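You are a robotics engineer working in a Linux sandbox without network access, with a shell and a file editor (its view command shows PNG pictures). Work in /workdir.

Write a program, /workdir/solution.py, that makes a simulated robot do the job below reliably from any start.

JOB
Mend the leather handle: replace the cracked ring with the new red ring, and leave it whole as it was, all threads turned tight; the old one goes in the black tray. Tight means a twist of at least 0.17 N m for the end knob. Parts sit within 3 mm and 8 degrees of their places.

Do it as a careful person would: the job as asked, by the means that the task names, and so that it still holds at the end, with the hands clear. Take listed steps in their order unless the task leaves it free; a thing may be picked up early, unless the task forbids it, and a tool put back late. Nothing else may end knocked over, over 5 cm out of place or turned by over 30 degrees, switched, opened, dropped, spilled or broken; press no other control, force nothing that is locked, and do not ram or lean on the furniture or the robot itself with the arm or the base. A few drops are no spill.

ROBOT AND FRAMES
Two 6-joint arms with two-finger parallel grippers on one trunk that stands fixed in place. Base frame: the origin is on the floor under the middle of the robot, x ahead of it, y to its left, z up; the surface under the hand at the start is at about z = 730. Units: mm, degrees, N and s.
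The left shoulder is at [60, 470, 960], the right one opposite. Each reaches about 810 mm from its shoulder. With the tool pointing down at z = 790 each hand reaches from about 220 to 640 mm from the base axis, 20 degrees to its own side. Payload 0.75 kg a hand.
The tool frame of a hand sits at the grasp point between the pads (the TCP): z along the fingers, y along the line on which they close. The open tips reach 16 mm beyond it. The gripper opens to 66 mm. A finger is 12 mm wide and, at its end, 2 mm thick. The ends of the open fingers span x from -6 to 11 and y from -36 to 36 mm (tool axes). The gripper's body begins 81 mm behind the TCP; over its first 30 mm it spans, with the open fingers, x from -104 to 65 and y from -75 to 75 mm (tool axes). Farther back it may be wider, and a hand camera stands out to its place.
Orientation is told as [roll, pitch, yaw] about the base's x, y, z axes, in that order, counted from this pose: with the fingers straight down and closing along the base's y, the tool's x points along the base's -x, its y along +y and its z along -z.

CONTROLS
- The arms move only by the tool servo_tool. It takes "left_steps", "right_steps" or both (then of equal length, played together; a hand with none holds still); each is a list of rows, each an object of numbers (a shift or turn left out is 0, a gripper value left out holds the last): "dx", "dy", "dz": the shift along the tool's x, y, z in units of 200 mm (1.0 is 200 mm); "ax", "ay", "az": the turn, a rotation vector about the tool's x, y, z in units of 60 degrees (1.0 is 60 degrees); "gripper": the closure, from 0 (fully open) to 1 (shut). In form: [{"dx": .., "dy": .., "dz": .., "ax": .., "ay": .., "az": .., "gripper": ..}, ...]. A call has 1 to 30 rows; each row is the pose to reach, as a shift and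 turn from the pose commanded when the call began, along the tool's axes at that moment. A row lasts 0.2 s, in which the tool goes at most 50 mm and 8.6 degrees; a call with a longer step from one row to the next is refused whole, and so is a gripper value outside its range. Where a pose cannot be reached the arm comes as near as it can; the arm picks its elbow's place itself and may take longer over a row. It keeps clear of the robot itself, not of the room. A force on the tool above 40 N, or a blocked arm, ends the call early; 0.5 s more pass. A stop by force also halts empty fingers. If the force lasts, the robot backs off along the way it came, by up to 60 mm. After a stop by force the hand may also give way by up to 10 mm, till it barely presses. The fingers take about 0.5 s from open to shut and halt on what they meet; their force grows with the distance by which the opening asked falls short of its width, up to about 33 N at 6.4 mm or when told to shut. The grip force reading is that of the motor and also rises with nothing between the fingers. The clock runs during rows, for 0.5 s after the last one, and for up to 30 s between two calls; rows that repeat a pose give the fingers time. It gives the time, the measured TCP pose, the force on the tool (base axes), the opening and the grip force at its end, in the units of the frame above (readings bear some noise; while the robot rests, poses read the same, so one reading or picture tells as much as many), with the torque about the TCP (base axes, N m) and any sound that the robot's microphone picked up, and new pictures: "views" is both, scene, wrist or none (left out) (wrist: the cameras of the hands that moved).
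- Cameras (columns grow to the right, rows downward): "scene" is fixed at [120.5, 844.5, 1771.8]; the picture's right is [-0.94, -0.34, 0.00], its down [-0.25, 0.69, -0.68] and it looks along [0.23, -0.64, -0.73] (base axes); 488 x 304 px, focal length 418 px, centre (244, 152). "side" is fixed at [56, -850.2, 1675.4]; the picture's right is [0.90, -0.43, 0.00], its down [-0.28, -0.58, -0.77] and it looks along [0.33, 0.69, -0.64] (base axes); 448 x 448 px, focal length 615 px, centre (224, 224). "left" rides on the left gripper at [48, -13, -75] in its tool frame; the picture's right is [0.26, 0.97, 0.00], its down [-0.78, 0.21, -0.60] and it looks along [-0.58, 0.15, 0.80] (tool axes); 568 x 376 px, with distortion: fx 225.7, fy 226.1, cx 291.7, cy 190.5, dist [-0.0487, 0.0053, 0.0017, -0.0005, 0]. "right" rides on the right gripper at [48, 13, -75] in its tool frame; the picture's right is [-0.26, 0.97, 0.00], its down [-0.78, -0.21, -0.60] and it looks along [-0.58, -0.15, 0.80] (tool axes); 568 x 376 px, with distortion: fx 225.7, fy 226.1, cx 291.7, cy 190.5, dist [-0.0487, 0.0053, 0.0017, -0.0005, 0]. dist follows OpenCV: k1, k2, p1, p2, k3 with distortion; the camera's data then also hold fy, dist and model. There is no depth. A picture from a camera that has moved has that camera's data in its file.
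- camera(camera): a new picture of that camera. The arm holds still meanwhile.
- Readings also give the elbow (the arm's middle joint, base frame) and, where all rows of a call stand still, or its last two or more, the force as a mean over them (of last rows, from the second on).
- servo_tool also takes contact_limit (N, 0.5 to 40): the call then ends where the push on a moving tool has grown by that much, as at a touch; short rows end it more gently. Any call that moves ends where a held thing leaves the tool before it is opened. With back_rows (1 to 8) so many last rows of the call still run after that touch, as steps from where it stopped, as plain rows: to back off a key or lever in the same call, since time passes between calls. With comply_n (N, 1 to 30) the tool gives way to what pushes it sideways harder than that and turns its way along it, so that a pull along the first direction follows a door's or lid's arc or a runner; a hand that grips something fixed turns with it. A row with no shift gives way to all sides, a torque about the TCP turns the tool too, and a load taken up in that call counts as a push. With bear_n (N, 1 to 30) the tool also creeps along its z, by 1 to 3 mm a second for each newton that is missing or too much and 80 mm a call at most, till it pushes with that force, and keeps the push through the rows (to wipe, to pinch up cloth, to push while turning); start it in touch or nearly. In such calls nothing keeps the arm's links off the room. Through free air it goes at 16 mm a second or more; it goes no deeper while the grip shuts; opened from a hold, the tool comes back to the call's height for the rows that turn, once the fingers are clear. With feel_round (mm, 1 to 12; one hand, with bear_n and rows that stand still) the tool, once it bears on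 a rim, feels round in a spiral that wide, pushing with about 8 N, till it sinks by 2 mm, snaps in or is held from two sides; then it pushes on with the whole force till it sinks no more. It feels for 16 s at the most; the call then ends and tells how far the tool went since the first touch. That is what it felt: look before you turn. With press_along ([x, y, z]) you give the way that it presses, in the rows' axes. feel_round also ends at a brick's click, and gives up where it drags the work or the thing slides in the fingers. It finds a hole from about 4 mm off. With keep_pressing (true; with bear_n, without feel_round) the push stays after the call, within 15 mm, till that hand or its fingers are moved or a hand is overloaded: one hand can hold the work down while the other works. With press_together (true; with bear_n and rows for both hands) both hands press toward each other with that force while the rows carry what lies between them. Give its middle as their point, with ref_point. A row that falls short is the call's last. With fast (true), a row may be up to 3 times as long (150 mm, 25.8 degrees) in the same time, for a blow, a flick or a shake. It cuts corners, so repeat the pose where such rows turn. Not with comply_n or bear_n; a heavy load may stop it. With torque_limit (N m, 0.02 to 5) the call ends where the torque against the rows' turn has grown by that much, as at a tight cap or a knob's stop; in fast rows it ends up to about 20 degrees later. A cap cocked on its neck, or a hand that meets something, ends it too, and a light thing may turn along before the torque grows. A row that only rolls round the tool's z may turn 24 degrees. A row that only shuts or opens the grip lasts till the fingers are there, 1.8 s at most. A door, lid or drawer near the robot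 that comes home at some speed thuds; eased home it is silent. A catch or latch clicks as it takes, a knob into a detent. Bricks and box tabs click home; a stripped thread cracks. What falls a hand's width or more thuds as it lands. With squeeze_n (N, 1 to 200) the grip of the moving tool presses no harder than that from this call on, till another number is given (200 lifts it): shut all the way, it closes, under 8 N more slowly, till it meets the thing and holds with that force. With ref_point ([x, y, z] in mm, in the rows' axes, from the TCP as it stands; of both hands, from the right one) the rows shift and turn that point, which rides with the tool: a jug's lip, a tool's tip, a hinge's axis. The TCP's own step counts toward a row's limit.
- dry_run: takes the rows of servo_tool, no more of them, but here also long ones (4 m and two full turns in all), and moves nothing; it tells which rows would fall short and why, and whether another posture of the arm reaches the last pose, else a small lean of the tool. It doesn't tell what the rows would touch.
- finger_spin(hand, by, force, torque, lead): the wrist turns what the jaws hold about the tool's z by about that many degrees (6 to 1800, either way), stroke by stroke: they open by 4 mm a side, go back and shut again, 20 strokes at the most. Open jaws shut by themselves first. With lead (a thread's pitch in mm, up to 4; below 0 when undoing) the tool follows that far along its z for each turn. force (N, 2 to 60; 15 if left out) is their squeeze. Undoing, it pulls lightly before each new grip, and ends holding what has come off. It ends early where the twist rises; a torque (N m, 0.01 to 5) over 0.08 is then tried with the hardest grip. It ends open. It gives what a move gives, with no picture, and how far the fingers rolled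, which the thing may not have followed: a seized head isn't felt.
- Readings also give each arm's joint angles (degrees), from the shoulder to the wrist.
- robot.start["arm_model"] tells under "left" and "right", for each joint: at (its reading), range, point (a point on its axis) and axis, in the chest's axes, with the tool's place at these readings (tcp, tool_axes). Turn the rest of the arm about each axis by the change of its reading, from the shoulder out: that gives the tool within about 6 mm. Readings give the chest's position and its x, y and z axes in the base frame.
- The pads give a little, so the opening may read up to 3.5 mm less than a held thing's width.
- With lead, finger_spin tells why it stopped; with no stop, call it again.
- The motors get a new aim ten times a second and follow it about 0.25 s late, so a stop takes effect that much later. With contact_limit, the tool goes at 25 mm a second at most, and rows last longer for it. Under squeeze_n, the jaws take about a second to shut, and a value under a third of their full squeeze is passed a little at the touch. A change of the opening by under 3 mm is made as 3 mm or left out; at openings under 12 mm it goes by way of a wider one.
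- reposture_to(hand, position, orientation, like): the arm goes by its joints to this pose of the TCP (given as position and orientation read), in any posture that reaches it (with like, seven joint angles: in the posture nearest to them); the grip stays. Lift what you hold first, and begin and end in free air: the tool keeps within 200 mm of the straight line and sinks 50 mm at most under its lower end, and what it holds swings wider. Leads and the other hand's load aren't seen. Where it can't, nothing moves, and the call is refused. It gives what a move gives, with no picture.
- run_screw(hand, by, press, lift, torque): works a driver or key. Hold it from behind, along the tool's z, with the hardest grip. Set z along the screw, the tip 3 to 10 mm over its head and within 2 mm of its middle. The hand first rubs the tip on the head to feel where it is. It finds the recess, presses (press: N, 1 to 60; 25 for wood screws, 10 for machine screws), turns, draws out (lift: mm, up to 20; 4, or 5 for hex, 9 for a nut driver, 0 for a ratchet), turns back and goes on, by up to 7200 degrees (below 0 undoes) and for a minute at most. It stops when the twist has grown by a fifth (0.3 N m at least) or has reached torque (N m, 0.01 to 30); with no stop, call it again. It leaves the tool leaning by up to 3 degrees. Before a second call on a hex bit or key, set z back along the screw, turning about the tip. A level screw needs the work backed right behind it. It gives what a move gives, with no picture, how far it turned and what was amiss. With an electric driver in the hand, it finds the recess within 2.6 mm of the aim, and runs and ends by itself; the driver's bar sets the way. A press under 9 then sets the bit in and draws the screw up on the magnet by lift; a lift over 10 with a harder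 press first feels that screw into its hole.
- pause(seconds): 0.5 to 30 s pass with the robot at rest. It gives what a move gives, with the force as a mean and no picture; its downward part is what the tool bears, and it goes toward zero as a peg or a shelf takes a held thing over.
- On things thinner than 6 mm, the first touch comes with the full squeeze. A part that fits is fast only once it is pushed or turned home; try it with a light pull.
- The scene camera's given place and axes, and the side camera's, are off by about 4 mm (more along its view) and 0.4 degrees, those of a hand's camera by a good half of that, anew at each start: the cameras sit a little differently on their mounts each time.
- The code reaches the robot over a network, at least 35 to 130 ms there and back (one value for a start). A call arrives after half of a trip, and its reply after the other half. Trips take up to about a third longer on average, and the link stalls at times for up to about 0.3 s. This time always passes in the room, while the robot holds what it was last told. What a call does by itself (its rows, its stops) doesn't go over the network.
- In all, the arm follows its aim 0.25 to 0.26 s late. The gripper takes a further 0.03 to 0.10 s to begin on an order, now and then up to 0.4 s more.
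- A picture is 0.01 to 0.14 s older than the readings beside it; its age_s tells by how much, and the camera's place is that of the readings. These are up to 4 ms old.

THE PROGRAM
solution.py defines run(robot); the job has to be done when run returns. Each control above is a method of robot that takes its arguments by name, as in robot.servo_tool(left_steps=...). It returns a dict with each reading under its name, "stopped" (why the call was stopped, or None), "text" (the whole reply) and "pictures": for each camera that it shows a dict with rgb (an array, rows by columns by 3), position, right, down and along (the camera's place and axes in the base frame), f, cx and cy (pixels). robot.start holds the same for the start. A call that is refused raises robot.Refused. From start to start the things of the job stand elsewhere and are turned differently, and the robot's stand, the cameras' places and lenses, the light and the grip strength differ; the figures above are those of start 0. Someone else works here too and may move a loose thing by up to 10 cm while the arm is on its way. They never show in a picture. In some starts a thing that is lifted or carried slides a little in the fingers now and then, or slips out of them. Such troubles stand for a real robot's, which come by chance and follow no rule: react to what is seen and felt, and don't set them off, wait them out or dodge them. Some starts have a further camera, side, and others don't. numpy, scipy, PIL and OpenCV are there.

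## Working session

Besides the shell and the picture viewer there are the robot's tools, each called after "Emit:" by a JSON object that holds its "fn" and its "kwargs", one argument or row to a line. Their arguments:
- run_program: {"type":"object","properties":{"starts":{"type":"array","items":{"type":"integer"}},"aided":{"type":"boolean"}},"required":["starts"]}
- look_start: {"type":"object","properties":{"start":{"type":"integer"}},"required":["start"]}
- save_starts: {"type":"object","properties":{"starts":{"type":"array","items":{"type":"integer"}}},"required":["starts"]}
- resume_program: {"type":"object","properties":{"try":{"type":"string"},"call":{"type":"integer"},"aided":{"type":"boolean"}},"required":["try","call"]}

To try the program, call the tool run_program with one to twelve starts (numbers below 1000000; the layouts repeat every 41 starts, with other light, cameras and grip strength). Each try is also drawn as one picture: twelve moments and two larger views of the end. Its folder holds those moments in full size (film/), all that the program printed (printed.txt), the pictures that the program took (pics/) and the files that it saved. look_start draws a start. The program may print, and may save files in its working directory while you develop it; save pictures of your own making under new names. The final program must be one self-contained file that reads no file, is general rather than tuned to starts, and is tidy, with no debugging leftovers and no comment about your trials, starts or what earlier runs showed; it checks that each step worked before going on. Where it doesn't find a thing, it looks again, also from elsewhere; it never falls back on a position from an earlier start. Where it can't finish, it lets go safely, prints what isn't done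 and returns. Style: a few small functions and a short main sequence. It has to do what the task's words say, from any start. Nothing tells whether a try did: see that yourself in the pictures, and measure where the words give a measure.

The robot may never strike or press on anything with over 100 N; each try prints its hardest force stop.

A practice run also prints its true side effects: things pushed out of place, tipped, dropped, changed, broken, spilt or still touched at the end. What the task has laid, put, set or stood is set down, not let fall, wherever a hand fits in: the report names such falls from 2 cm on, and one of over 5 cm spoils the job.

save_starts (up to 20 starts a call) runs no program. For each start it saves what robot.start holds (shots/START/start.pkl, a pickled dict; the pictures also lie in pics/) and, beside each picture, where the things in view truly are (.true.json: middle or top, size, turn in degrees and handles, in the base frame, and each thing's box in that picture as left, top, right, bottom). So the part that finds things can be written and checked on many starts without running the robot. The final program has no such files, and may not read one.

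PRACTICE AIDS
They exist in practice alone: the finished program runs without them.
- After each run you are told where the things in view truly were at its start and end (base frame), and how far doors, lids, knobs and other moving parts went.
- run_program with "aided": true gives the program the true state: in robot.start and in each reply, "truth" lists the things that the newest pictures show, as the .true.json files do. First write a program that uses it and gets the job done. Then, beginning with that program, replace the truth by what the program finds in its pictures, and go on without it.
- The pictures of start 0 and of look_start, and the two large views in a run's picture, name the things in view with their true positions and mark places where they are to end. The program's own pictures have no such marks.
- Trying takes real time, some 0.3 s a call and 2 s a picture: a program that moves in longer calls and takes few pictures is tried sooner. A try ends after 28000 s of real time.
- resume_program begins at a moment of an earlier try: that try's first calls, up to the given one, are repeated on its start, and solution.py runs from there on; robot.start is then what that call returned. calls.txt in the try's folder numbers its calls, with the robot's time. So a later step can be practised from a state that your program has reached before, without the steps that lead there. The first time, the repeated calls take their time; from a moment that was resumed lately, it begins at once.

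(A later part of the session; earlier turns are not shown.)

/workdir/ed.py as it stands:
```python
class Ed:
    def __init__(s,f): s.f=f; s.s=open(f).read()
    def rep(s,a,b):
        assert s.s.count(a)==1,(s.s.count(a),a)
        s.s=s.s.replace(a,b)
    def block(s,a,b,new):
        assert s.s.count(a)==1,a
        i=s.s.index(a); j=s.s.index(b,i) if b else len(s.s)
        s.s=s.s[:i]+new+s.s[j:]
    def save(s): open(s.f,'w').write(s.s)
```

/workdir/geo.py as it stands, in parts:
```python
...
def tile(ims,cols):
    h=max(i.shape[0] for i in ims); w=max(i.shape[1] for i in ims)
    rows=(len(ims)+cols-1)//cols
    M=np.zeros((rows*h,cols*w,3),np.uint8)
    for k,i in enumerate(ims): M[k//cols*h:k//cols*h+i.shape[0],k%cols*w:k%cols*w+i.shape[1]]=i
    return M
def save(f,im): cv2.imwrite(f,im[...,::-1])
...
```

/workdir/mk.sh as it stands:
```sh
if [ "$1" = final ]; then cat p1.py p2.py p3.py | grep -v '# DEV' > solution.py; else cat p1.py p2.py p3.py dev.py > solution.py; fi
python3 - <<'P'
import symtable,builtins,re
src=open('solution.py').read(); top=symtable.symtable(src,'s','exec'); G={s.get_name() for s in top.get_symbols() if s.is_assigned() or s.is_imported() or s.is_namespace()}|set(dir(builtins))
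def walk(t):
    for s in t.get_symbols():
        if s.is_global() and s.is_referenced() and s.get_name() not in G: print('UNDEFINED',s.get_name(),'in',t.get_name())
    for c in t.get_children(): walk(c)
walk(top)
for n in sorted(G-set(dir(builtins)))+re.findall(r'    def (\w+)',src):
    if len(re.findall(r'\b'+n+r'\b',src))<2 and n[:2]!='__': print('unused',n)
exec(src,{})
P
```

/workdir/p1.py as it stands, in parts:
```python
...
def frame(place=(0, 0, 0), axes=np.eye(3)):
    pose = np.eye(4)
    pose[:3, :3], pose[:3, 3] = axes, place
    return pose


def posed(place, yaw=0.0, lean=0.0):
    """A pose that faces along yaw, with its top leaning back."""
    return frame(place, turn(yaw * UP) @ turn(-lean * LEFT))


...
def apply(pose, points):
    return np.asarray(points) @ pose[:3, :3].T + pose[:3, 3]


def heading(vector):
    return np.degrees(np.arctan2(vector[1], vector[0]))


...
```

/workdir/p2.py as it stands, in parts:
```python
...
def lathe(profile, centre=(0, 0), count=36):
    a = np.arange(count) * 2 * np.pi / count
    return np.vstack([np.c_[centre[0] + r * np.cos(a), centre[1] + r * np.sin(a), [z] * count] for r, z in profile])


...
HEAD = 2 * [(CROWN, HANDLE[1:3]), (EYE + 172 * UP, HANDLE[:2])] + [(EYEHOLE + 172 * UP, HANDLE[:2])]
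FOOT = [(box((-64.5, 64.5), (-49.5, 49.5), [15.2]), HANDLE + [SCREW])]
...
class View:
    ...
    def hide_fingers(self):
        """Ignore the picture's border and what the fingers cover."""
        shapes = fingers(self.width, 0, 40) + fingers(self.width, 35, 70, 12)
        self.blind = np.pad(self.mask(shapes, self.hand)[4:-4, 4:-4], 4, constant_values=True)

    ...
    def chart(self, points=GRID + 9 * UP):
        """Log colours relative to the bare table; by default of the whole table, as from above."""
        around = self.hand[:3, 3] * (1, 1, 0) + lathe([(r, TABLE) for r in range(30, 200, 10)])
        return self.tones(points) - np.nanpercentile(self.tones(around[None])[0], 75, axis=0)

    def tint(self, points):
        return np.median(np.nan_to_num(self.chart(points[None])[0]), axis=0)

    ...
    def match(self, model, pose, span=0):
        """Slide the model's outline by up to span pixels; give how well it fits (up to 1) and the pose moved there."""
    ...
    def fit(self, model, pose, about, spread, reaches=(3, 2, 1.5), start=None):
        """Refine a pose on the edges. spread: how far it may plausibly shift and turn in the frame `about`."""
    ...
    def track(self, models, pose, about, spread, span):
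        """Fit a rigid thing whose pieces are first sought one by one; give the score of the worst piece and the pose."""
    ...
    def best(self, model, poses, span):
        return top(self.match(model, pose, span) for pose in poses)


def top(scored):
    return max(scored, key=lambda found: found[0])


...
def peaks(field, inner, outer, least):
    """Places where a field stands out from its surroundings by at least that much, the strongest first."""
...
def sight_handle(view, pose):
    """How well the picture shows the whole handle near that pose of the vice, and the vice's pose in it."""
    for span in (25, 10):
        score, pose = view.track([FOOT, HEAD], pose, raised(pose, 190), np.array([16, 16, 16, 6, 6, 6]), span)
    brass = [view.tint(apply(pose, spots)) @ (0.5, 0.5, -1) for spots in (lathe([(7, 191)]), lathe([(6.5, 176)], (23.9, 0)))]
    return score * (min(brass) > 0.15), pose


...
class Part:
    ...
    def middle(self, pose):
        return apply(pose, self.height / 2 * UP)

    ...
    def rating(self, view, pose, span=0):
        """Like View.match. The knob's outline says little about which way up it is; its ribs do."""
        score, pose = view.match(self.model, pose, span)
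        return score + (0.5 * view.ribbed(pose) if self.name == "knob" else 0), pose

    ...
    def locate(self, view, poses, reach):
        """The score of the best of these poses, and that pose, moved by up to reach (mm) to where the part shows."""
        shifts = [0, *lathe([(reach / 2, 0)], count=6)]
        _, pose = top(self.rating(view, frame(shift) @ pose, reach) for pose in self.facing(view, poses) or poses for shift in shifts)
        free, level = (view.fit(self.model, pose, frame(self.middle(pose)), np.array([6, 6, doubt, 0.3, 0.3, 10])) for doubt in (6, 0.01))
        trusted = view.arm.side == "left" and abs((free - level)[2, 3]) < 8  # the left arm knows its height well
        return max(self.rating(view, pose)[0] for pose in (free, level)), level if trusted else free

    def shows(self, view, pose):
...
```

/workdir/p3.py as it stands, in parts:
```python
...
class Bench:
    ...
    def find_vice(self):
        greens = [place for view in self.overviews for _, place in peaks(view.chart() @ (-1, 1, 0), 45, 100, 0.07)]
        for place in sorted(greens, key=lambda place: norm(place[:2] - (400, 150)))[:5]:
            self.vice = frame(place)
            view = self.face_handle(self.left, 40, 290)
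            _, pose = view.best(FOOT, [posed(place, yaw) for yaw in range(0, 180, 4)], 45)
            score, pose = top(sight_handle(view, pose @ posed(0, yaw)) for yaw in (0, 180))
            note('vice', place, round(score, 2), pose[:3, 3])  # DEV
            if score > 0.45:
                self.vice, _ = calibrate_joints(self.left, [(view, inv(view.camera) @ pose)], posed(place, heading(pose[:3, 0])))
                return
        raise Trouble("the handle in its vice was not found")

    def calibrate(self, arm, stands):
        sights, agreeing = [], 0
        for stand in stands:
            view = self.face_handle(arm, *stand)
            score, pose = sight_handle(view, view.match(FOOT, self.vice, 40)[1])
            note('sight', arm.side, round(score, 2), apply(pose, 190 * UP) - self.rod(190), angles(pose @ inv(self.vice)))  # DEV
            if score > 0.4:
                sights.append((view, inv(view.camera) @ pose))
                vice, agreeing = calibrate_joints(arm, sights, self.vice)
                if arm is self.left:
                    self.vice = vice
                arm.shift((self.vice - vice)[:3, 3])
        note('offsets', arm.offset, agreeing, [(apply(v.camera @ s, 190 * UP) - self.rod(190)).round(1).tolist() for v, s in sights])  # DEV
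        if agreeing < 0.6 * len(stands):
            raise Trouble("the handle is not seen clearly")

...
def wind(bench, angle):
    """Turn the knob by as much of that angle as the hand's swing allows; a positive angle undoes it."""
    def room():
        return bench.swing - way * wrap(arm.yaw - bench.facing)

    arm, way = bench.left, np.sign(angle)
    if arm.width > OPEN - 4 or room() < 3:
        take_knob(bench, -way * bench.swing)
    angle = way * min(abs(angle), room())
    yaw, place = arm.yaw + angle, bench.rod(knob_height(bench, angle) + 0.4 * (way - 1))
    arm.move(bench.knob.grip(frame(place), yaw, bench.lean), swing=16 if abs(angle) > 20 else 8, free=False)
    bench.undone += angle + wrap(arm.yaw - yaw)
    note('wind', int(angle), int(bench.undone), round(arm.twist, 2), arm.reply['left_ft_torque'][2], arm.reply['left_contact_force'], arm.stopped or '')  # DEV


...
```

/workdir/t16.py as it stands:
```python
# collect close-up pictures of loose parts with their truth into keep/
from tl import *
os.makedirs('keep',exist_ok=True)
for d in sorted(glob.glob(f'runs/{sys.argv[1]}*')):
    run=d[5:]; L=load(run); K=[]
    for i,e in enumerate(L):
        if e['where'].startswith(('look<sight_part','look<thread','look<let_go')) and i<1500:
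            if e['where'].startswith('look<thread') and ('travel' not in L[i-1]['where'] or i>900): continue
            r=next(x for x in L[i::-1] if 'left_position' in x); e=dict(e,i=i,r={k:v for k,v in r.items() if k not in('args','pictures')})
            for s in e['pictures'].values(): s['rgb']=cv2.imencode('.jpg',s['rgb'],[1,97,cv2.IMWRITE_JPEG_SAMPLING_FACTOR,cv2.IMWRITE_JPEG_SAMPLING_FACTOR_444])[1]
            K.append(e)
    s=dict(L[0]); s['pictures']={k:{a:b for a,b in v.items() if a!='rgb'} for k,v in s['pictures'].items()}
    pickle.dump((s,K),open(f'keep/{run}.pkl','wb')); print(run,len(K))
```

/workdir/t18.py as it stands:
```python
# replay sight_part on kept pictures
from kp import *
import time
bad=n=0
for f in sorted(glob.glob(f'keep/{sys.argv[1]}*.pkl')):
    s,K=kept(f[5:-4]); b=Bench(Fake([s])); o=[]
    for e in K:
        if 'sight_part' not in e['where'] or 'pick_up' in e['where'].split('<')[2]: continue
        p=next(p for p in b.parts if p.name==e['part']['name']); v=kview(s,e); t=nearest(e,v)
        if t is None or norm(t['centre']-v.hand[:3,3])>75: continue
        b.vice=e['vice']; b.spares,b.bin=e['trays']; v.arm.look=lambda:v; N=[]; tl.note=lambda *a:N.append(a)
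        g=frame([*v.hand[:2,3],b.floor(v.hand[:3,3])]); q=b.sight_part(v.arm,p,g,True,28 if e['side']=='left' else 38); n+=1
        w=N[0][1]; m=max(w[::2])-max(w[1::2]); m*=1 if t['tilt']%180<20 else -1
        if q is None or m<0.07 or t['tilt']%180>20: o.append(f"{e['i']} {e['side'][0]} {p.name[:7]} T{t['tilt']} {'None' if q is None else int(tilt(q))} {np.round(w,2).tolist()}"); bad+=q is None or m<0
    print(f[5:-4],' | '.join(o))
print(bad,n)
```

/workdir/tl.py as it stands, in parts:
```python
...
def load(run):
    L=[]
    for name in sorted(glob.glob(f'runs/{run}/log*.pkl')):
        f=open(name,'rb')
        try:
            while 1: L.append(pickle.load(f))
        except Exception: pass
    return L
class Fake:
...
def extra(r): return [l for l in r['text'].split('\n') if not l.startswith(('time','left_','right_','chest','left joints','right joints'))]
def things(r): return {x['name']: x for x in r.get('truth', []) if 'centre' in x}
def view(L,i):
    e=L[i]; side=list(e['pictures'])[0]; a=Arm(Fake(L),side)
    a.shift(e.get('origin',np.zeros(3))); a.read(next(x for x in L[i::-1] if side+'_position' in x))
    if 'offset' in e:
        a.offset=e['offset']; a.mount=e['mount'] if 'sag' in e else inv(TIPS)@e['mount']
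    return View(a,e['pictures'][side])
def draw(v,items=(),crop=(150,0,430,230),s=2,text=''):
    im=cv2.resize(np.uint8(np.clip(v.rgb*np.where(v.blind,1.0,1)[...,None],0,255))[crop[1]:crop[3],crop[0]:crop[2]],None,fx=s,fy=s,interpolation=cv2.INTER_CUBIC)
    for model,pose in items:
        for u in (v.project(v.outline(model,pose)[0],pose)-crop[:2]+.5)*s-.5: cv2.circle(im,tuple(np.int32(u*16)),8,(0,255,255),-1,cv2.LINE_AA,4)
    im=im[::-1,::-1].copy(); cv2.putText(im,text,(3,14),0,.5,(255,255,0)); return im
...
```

View /workdir/runs/022_start24/film.png

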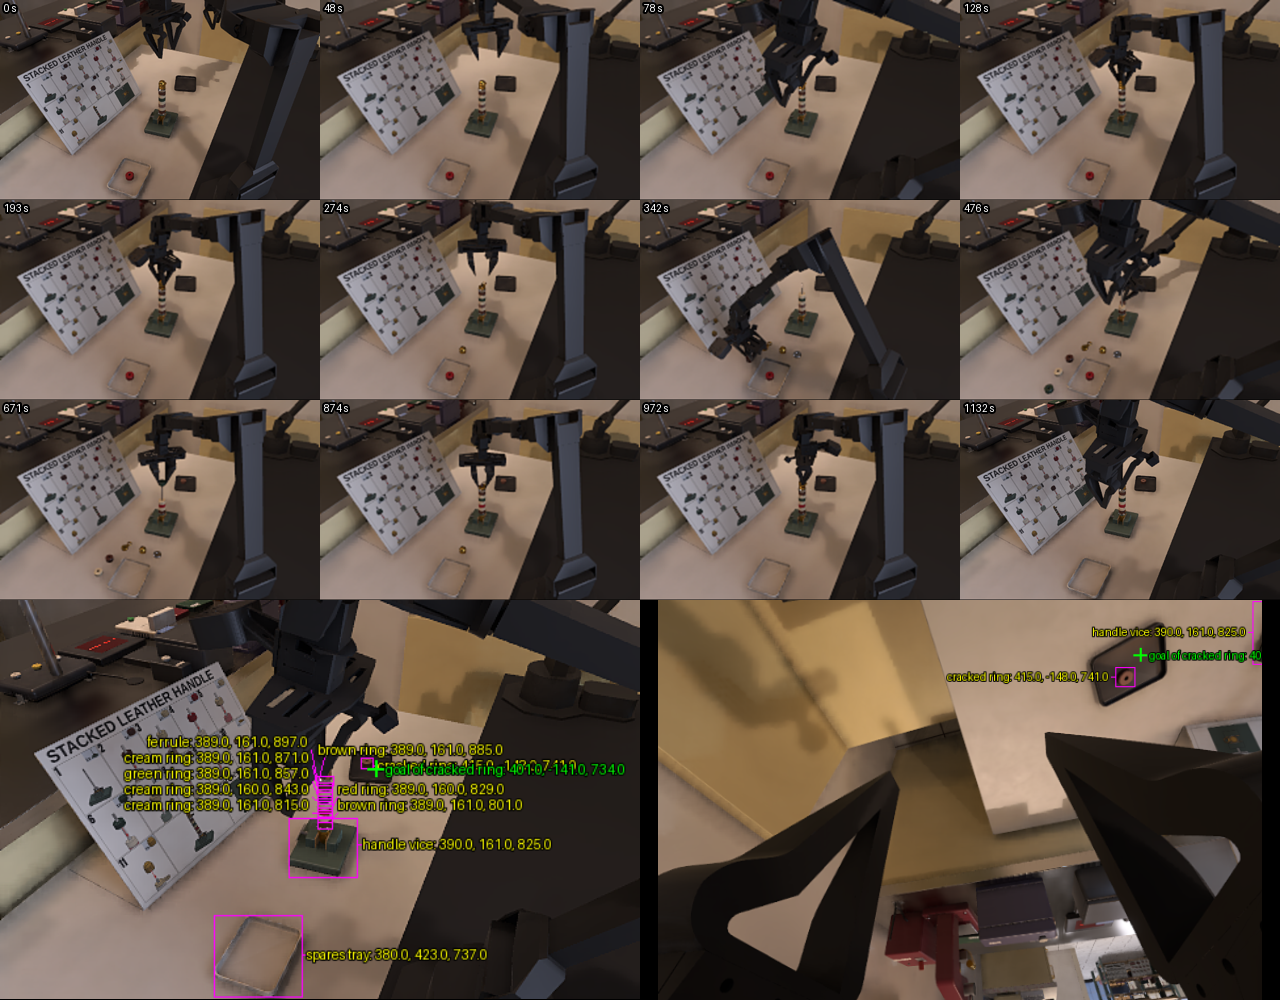

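```bash
cd /workdir && cat > e.py <<'E'
from tl import *
import tl
tl.note=print
L=load('022_start24'); ims=[]
for i in (9,20):
    v=view(L,i); place=L[i]['vice'][:3,3]
    s,pose=v.best(FOOT,[posed(place,yaw) for yaw in range(0,180,4)],45); print(s,pose[:3,3],heading(pose[:3,0]))
    for yaw in (0,180):
        s,p=sight_handle(v,pose@posed(0,yaw))
        print(s,[v.match(m,p)[0] for m in (FOOT,HEAD)],[v.tint(apply(p, spots)) @ (0.5, 0.5, -1) for spots in (lathe([(7, 191)]), lathe([(6.5, 176)], (23.9, 0)))])
        ims.append(draw(v,[(FOOT,p),(HEAD,p)],(140,0,440,260),2,str(i)))
L=load('022_start27'); b=Bench(Fake(L)); part=b.stack[1]
for i,e in enumerate(L):
    if e['call']=='camera' and 'sight_part' in e['where'] and e['part']['name']=='ferrule' and i<335:
        v=view(L,i); g=frame((365,324,730))
        _,pose=part.rating(v,g,28)
        free, level = (v.fit(part.model, pose, frame(part.middle(pose)), np.array([6, 6, doubt, 0.3, 0.3, 10])) for doubt in (6, 0.01))
        print(i,free[:3,3],level[:3,3],part.rating(v,free)[0],part.rating(v,level)[0])
        ims.append(draw(v,[(part.model,free)],(215,40,365,170),4,str(i)))
save('v/a.png',tile(ims[:6],2))
E
rm -f v/a.png; python3 e.py; grep "ferrule shows" runs/022_start27/notes.txt
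```

```text
0.535981358710638 [397.1 161.2 730. ] 16.0
0.0 [0.4393338661151703, 0.3141499163441198] [np.float64(0.8717421293258667), np.float64(-0.005921840667724609)]
0.0 [0.5616019819954399, 0.36116782336978726] [np.float64(0.759757399559021), np.float64(-0.013622641563415527)]
0.6538353202026337 [397.9 146.5 730. ] 104.0
0.0 [0.7060846765008237, 0.3341058432439664] [np.float64(0.8440442085266113), np.float64(-0.021389365196228027)]
0.6333374719298075 [0.7988142383898177, 0.6333374719298075] [np.float64(0.833026647567749), np.float64(0.6265801191329956)]
129 [368.8 323.6 725.4] [367.2 323.2 730. ] 0.5020140975169586 0.4695840878612412
330 [369.7 323.9 725.6] [368.1 324.  730. ] 0.6032045425662955 0.5463222629035152
332 [366.4 324.4 731.6] [367.1 324.3 730. ] 0.6625222422296243 0.6753813372902749
[129] ferrule shows 0.48 0.37 [0.04, 0.0] [367.2 323.1 730. ] 0
[330] ferrule shows 0.53 0.5 [0.09, 0.09] [363.1 325.3 738.8] 0
[332] ferrule shows 0.51 0.38 [0.11, 0.18] [361.7 324.8 738.8] 0
[353] ferrule shows 0.67 0.56 [0.07, 0.1] [367.5 324.1 730. ] 0
[355] ferrule shows 0.62 0.53 [0.1, 0.12] [367.5 324.3 730. ] 0
[357] ferrule shows 0.63 0.44 [0.13, 0.24] [367.1 324.5 730. ] 0
```

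View /workdir/v/a.png

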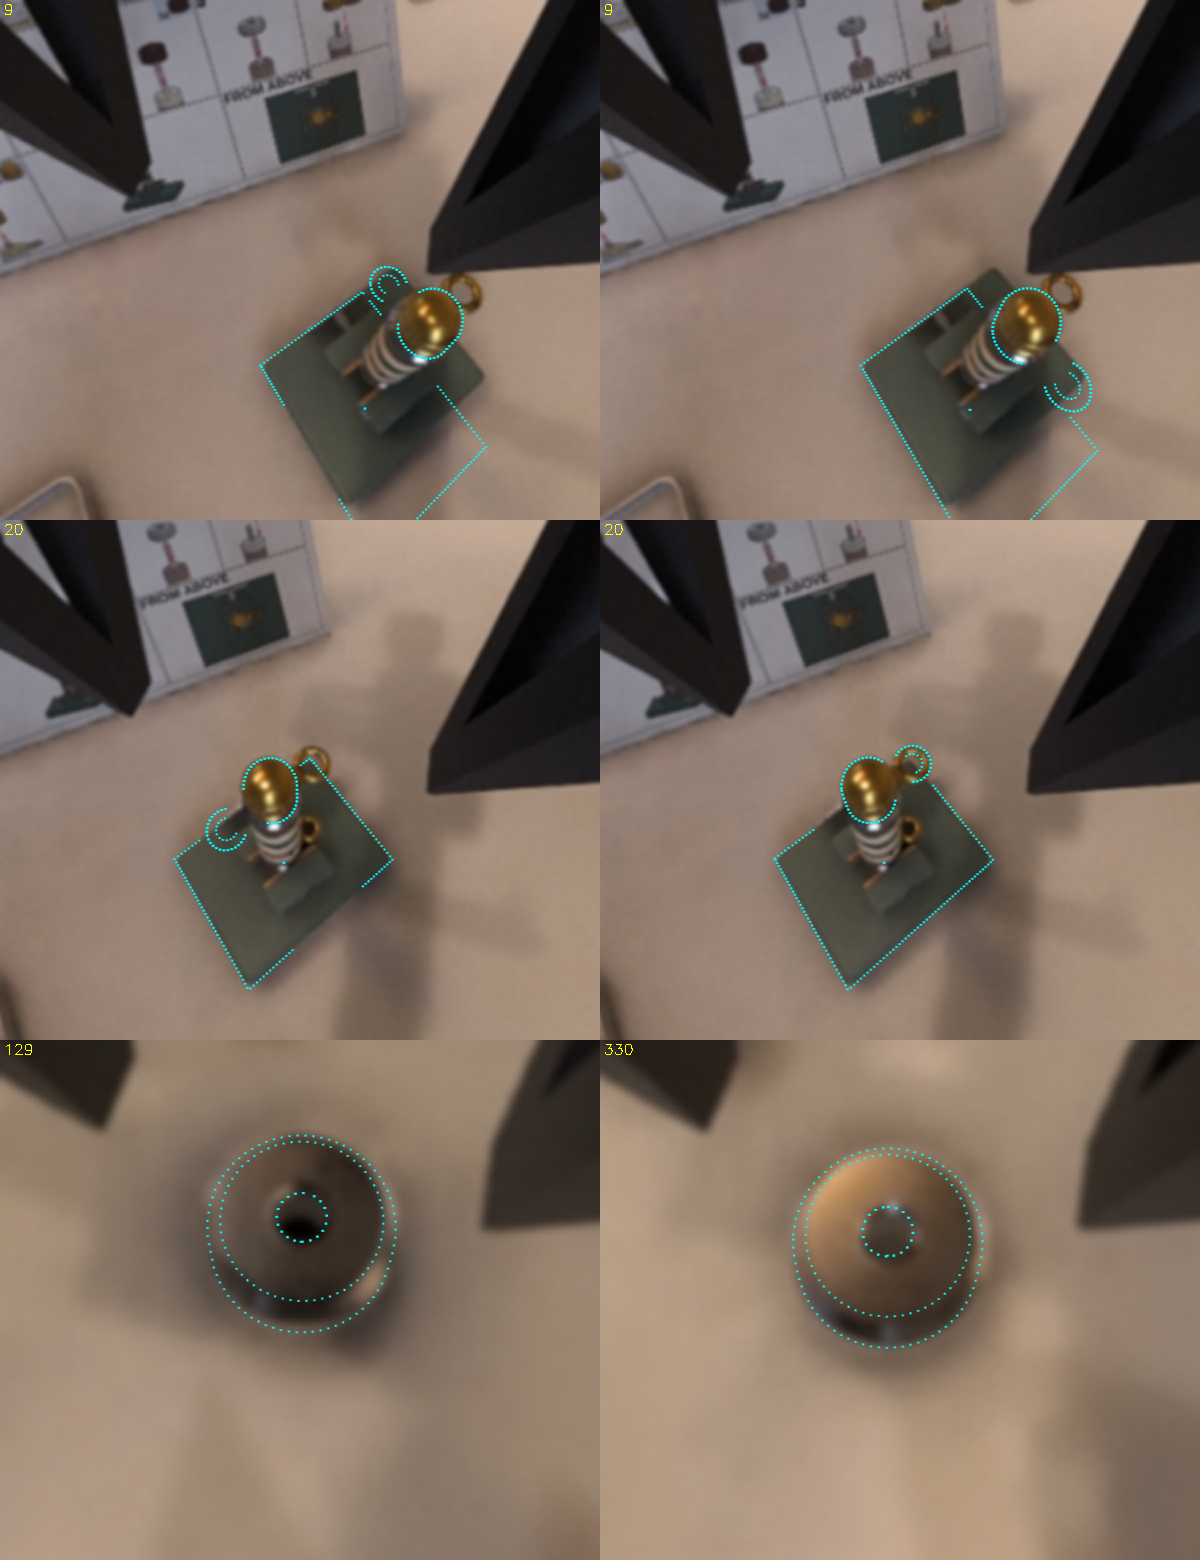

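```bash
cd /workdir && cat > e.py <<'E'
from ed import Ed
e=Ed('p3.py')
e.rep("top(sight_handle(view, pose @ posed(0, yaw)) for yaw in (0, 180))","top(sight_handle(view, pose @ posed(0, yaw)) for yaw in range(0, 360, 90))")
e.rep("sight_handle(view, view.match(FOOT, self.vice, 40)[1])","sight_handle(view, self.vice)")
e.save()
e=Ed('p2.py')
e.rep('''    for span in (25, 10):
        score, pose = view.track([FOOT, HEAD]''','''    _, pose = view.match(FOOT, pose, 40)
    for span in (25, 10):
        score, pose = view.track([FOOT, HEAD]''')
e.rep('''        trusted = view.arm.side == "left" and abs((free - level)[2, 3]) < 8  # the left arm knows its height well
        return max(self.rating(view, pose)[0] for pose in (free, level)), level if trusted else free
''','''        scores = [self.rating(view, pose)[0] for pose in (free, level)]
        elsewhere = abs((free - level)[2, 3]) > 8 and scores[0] > scores[1] + 0.15
        return max(scores), free if elsewhere or view.arm.side == "right" else level  # the left arm knows its height well
''')
e.save()
E
python3 e.py; cat > e.py <<'E'
from tl import *
import tl
from multiprocessing import Pool
def f(d):
    L=load(d[5:]); o=[]; r=[]
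    idx=[i for i,e in enumerate(L) if e['call']=='camera' and 'overlook' in e['where']][:3]
    j=[i for i,e in enumerate(L) if e['call']=='camera' and 'find_vice' in e['where']][0]
    T=things(L[0]); tv=np.array(T['handle vice']['centre'][:2]); tr=np.array(T['red ring']['centre'][:2])
    for i in idx:
        v=view(L,i); v.arm.mount=L[j]['mount']; v.hide_fingers()
        o.append([(round(float(s),2),int(norm(p[:2]-tv))) for s,p in peaks(v.chart()@(-1,1,0),45,100,0.04)])
        r+=[(round(float(s),2),int(norm(p[:2]-tr))) for s,p in peaks(v.chart()@(1,-1,0),10,30,0.15)][:2]
    v=view(L,j); place=L[j]['vice'][:3,3]
    s,pose=v.best(FOOT,[posed(place,yaw) for yaw in range(0,180,4)],45)
    return f"{d[5:]} {o} {[round(float(sight_handle(v,pose@posed(0,yaw))[0]),2) for yaw in range(0,360,90)]} RED {sorted(r)[::-1][:4]}"
for x in Pool(4).map(f,sorted(glob.glob('runs/019_*')+glob.glob('runs/022*'))): print(x)
E
python3 e.py; nproc
```

```text
019_start11 [[(0.1, 16), (0.05, 438), (0.05, 642), (0.04, 168)], [(0.08, 42), (0.05, 206)], [(0.07, 244), (0.04, 700)]] [0.0, 0.0, 0.78, 0.0] RED [(0.66, 5), (0.57, 10), (0.43, 12), (0.22, 282)]
019_start12 [[(0.1, 84), (0.05, 663)], [(0.08, 30), (0.05, 325), (0.05, 249), (0.05, 391)], [(0.08, 750), (0.06, 260)]] [0.0, 0.0, 0.71, 0.0] RED [(0.63, 47), (0.47, 35), (0.42, 64), (0.23, 212)]
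019_start14 [[(0.1, 8), (0.07, 427), (0.04, 630), (0.04, 94)], [(0.08, 23), (0.06, 758)], []] [0.0, 0.0, 0.77, 0.0] RED [(0.68, 16), (0.54, 13), (0.44, 25), (0.24, 324)]
019_start15 [[(0.08, 68), (0.07, 140), (0.05, 633)], [(0.1, 719), (0.07, 75), (0.07, 731), (0.04, 184)], [(0.05, 639)]] [0.0, 0.0, 0.83, 0.0] RED [(0.65, 48), (0.55, 32), (0.47, 58), (0.28, 379)]
019_start17 [[(0.13, 48), (0.08, 137), (0.06, 389), (0.05, 326), (0.04, 467)], [(0.08, 72), (0.08, 269), (0.07, 342), (0.05, 209), (0.04, 606)], [(0.06, 322), (0.06, 372), (0.04, 121), (0.04, 424)]] [0.31, 0.0, 0.66, 0.0] RED [(0.58, 38), (0.5, 44), (0.42, 45), (0.29, 388)]
019_start19 [[(0.09, 21), (0.05, 621)], [(0.06, 76)], [(0.06, 50), (0.05, 361)]] [0.0, 0.0, 0.68, 0.43] RED [(0.54, 34), (0.51, 40), (0.48, 40), (0.21, 339)]
019_start32 [[(0.08, 63)], [(0.07, 12), (0.06, 335), (0.05, 262)], [(0.08, 58)]] [0.0, 0.0, 0.76, 0.0] RED [(0.58, 31), (0.53, 37), (0.52, 39), (0.2, 252)]
019_start33 [[(0.08, 16)], [(0.07, 228), (0.07, 68), (0.05, 210)], [(0.08, 53), (0.07, 267)]] [0.0, 0.0, 0.79, 0.3] RED [(0.55, 23), (0.47, 51), (0.44, 30), (0.22, 336)]
022_start14 [[(0.1, 8), (0.06, 431), (0.04, 630)], [(0.08, 24), (0.06, 759)], [(0.04, 256)]] [0.0, 0.0, 0.78, 0.0] RED [(0.67, 16), (0.54, 13), (0.43, 25), (0.23, 324)]
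022_start18 [[(0.09, 69), (0.04, 758)], [(0.07, 13)], []] [0.0, 0.0, 0.74, 0.0] RED [(0.62, 35), (0.54, 33), (0.47, 41), (0.22, 260)]
022_start19 [[(0.1, 21), (0.05, 623), (0.04, 420)], [(0.06, 76)], [(0.06, 49), (0.05, 361)]] [0.23, 0.0, 0.68, 0.51] RED [(0.54, 34), (0.53, 40), (0.49, 37), (0.2, 306)]
022_start22 [[(0.1, 60), (0.05, 629)], [(0.06, 53), (0.05, 696)], [(0.09, 36), (0.04, 636)]] [0.0, 0.0, 0.75, 0.43] RED [(0.62, 43), (0.52, 42), (0.47, 43), (0.3, 411)]
022_start23 [[(0.09, 20), (0.09, 265)], [(0.06, 41), (0.04, 398)], [(0.13, 6), (0.04, 412), (0.04, 238)]] [0.0, 0.0, 0.65, 0.0] RED [(0.64, 14), (0.63, 17), (0.59, 13), (0.19, 424)]
022_start24 [[(0.09, 60), (0.06, 302)], [(0.07, 270), (0.06, 39), (0.05, 253)], [(0.05, 295)]] [0.0, 0.0, 0.0, 0.63] RED [(0.6, 32), (0.5, 9), (0.47, 30), (0.28, 366)]
022_start25 [[(0.1, 28), (0.05, 390)], [(0.09, 240), (0.08, 40)], [(0.04, 717), (0.04, 311)]] [0.0, 0.18, 0.77, 0.0] RED [(0.64, 10), (0.51, 8), (0.46, 15), (0.23, 286)]
022_start26 [[(0.09, 36), (0.05, 344), (0.04, 332)], [(0.09, 281), (0.08, 30), (0.05, 276)], [(0.1, 32), (0.07, 276), (0.04, 357)]] [0.0, 0.0, 0.7, 0.12] RED [(0.63, 23), (0.62, 20), (0.56, 19), (0.21, 472)]
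022_start27 [[(0.08, 158), (0.08, 56), (0.07, 322)], [(0.07, 219), (0.05, 27)], [(0.07, 56)]] [0.0, 0.0, 0.73, 0.0] RED [(0.59, 43), (0.57, 23), (0.54, 26), (0.21, 275)]
022_start28 [[(0.1, 13), (0.04, 698)], [(0.08, 63)], [(0.08, 12), (0.04, 460)]] [0.0, 0.0, 0.67, 0.0] RED [(0.6, 9), (0.56, 11), (0.5, 11), (0.22, 321)]
022_start29 [[(0.09, 46), (0.07, 277), (0.04, 191)], [(0.07, 20)], [(0.15, 36)]] [0.0, 0.0, 0.69, 0.0] RED [(0.65, 21), (0.64, 19), (0.61, 10), (0.25, 375)]
022_start31 [[(0.1, 45), (0.06, 266), (0.05, 657), (0.05, 197), (0.04, 343)], [(0.06, 22)], [(0.08, 56), (0.04, 771), (0.04, 536)]] [0.0, 0.0, 0.79, 0.0] RED [(0.63, 25), (0.58, 45), (0.54, 33), (0.23, 263)]
2
```

```bash
cd /workdir && sed -i 's/(-1, 1, 0), 45, 100, 0.07)/(-1, 1, 0), 45, 100, 0.045)/' p3.py && cat > e.py <<'E'
from tl import *
import collections,re
C=collections.Counter()
for d in sorted(glob.glob('runs/022*')):
    L=load(d[5:])
    for i,e in enumerate(L):
        for l in extra(e):
            if 'sound' in l or 'heard' in l or 'micro' in l: C[(e['where'].split('<')[-2] if i else '',re.sub(r'[\d.]+','#',l)[:70])]+=1
    print(d[5:],max((round(norm(e[s+'_contact_force'])),i,e['where'][10:40]) for i,e in enumerate(L) for s in('left','right') if s+'_contact_force' in e), round(L[-1]['cpu']))
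print(C)
E
python3 e.py; python3 t16.py 022 | tail -1; python3 t18.py 022 | tail -12 | cut -c1-200; bash mk.sh
```

```text
022_start14 (11, 547, 'move<comes_off<screw_on<attemp') 31
022_start18 (13, 436, 'move<comes_off<screw_on<attemp') 34
022_start19 (17, 534, 'move<comes_off<screw_on<attemp') 42
022_start22 (18, 415, 'move<comes_off<screw_on<attemp') 32
022_start23 (14, 436, 'move<comes_off<screw_on<attemp') 36
022_start24 (15, 451, 'move<comes_off<screw_on<attemp') 38
022_start25 (16, 458, 'move<comes_off<screw_on<attemp') 33
022_start26 (12, 402, 'move<comes_off<screw_on<attemp') 38
022_start27 (16, 430, 'move<comes_off<screw_on<attemp') 37
022_start28 (15, 404, 'move<comes_off<screw_on<attemp') 32
022_start29 (15, 403, 'move<comes_off<screw_on<attemp') 35
022_start31 (23, 384, 'settle<pick_up<fetch<put_on<at') 34
Counter({('put_on', 'heard: thud'): 1})
022_start31 30
022_start18 205 r cracked T0 None [0.17, 0.35]
022_start19 
022_start22 
022_start23 
022_start24 
022_start25 341 l brown r T0 None [0.14, 0.2]
022_start26 
022_start27 251 l lower c T0 None [0.18, 0.24]
022_start28 
022_start29 
022_start31 
3 226
UNDEFINED scored in top
unused say
unused things
```

```bash
cd /workdir && cat t18.py kp.py; grep -E "^\[(37[0-9]|38[0-9]|39[0-9])\]" runs/022_start31/notes.txt | cut -c1-160; python3 tl.py 022_start31 381 388 | cut -c1-150;  grep -E "^\[205\]" runs/022_start18/notes.txt; grep -E "^\[341\]" runs/022_start25/notes.txt
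```

```text
# replay sight_part on kept pictures
from kp import *
import time
bad=n=0
for f in sorted(glob.glob(f'keep/{sys.argv[1]}*.pkl')):
    s,K=kept(f[5:-4]); b=Bench(Fake([s])); o=[]
    for e in K:
        if 'sight_part' not in e['where'] or 'pick_up' in e['where'].split('<')[2]: continue
        p=next(p for p in b.parts if p.name==e['part']['name']); v=kview(s,e); t=nearest(e,v)
        if t is None or norm(t['centre']-v.hand[:3,3])>75: continue
        b.vice=e['vice']; b.spares,b.bin=e['trays']; v.arm.look=lambda:v; N=[]; tl.note=lambda *a:N.append(a)
        g=frame([*v.hand[:2,3],b.floor(v.hand[:3,3])]); q=b.sight_part(v.arm,p,g,True,28 if e['side']=='left' else 38); n+=1
        w=N[0][1]; m=max(w[::2])-max(w[1::2]); m*=1 if t['tilt']%180<20 else -1
        if q is None or m<0.07 or t['tilt']%180>20: o.append(f"{e['i']} {e['side'][0]} {p.name[:7]} T{t['tilt']} {'None' if q is None else int(tilt(q))} {np.round(w,2).tolist()}"); bad+=q is None or m<0
    print(f[5:-4],' | '.join(o))
print(bad,n)
from tl import *
import tl; tl.note=lambda *a:None
def kept(run): return pickle.load(open(f'keep/{run}.pkl','rb'))
def kview(s,e):
    side=list(e['pictures'])[0]; a=Arm(Fake([s]),side); a.shift(e['origin']); a.read(e['r']); a.offset=e['offset']; a.mount=e['mount']
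    return View(a,dict(e['pictures'][side],rgb=cv2.imdecode(e['pictures'][side]['rgb'],1)))
def nearest(e,v):
    key=e['part']['name'].replace('upper ','').replace('lower ','')
    T=[x for x in e['truth'] if 'centre' in x and key in x['name']]
    return min(T,key=lambda x:norm(x['centre']-v.hand[:3,3])) if T else None
[371] seat ferrule 12.0 -0.2
[375] seat ferrule -1.1 -0.4
[376] STEP put_on ['lug'] 829.2
[378] lug shows 0.73 0.6 [0.16, 0.77] [347.5 269.5 720.1] 0
[381] lug shows 0.48 0.12 [0.19, 0.73] [351.3 274.1 720.1] 0
[385] lug shows 0.58 0.42 [0.18, 0.78] [347.3 269.7 720.1] 0
[388] lug shows 0.61 0.39 [0.34, 1.16] [354.  269.6 720.1] 0
[389] clasp lug 22.6 [ 4.1 -2.1 -8.5]
[393] inspect lug [ 4.1 -0.  -8.5] (0.53, [0.8, 1.0, 0.4], [0.0, -0.0, -0.0]) (0.86, [-5.3, -0.1, 9.0], [-0.0, 0.0, -0.0]) (0.86, [-6.4, -0.4, 10.7], [-0.0, 2.0
[393] rod 0.84 [ 1.4  0.5 -0. ]
[395] thread lug [  0.5  -0.1 -10.6] 0.4 (0, 0)
[399] seat lug 0.5 -1.1
381 look<sight_part<pick_up<fetch<
382 l 849 settle<travel<pick_up< [348.8 274.9 742.6] 16 err [-1.4  1.1 -5.5] F [ 0 -1  1] 0.02 w 42.5
383 l 850 settle<travel<pick_up< [349.2 273.6 746.7] 16 err [-1.  -0.2 -1.5] F [1 0 1] 0.01 w 42.5
384 l 852 settle<pick_up<fetch<p [351.8 272.1 731.3] 16 err [ 1.6 -1.7  8.2] F [-1  1 23] 0.01 w 42.9
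385 look<sight_part<pick_up<fetch<
386 l 859 settle<travel<pick_up< [346.6 269.4 743.8] -25 err [-0.6 -0.3 -3.2] F [0 0 1] 0.05 w 42.5
387 l 861 settle<pick_up<fetch<p [349.1 269.4 728.7] -24 err [ 1.9 -0.3  6.7] F [-3  3 20] 0.12 w 42.5
388 look<sight_part<pick_up<fetch<
[205] ways [0.16, 0.36]
[205] cracked ring shows 0.36 -0.05 [0.02, 0.02] [391.7 -55.3 744.4] 89
[341] ways [0.14, 0.14]
[341] brown ring shows 0.14 0.0 [-0.03, -0.04] [438.8 245.3 742.5] 90
```

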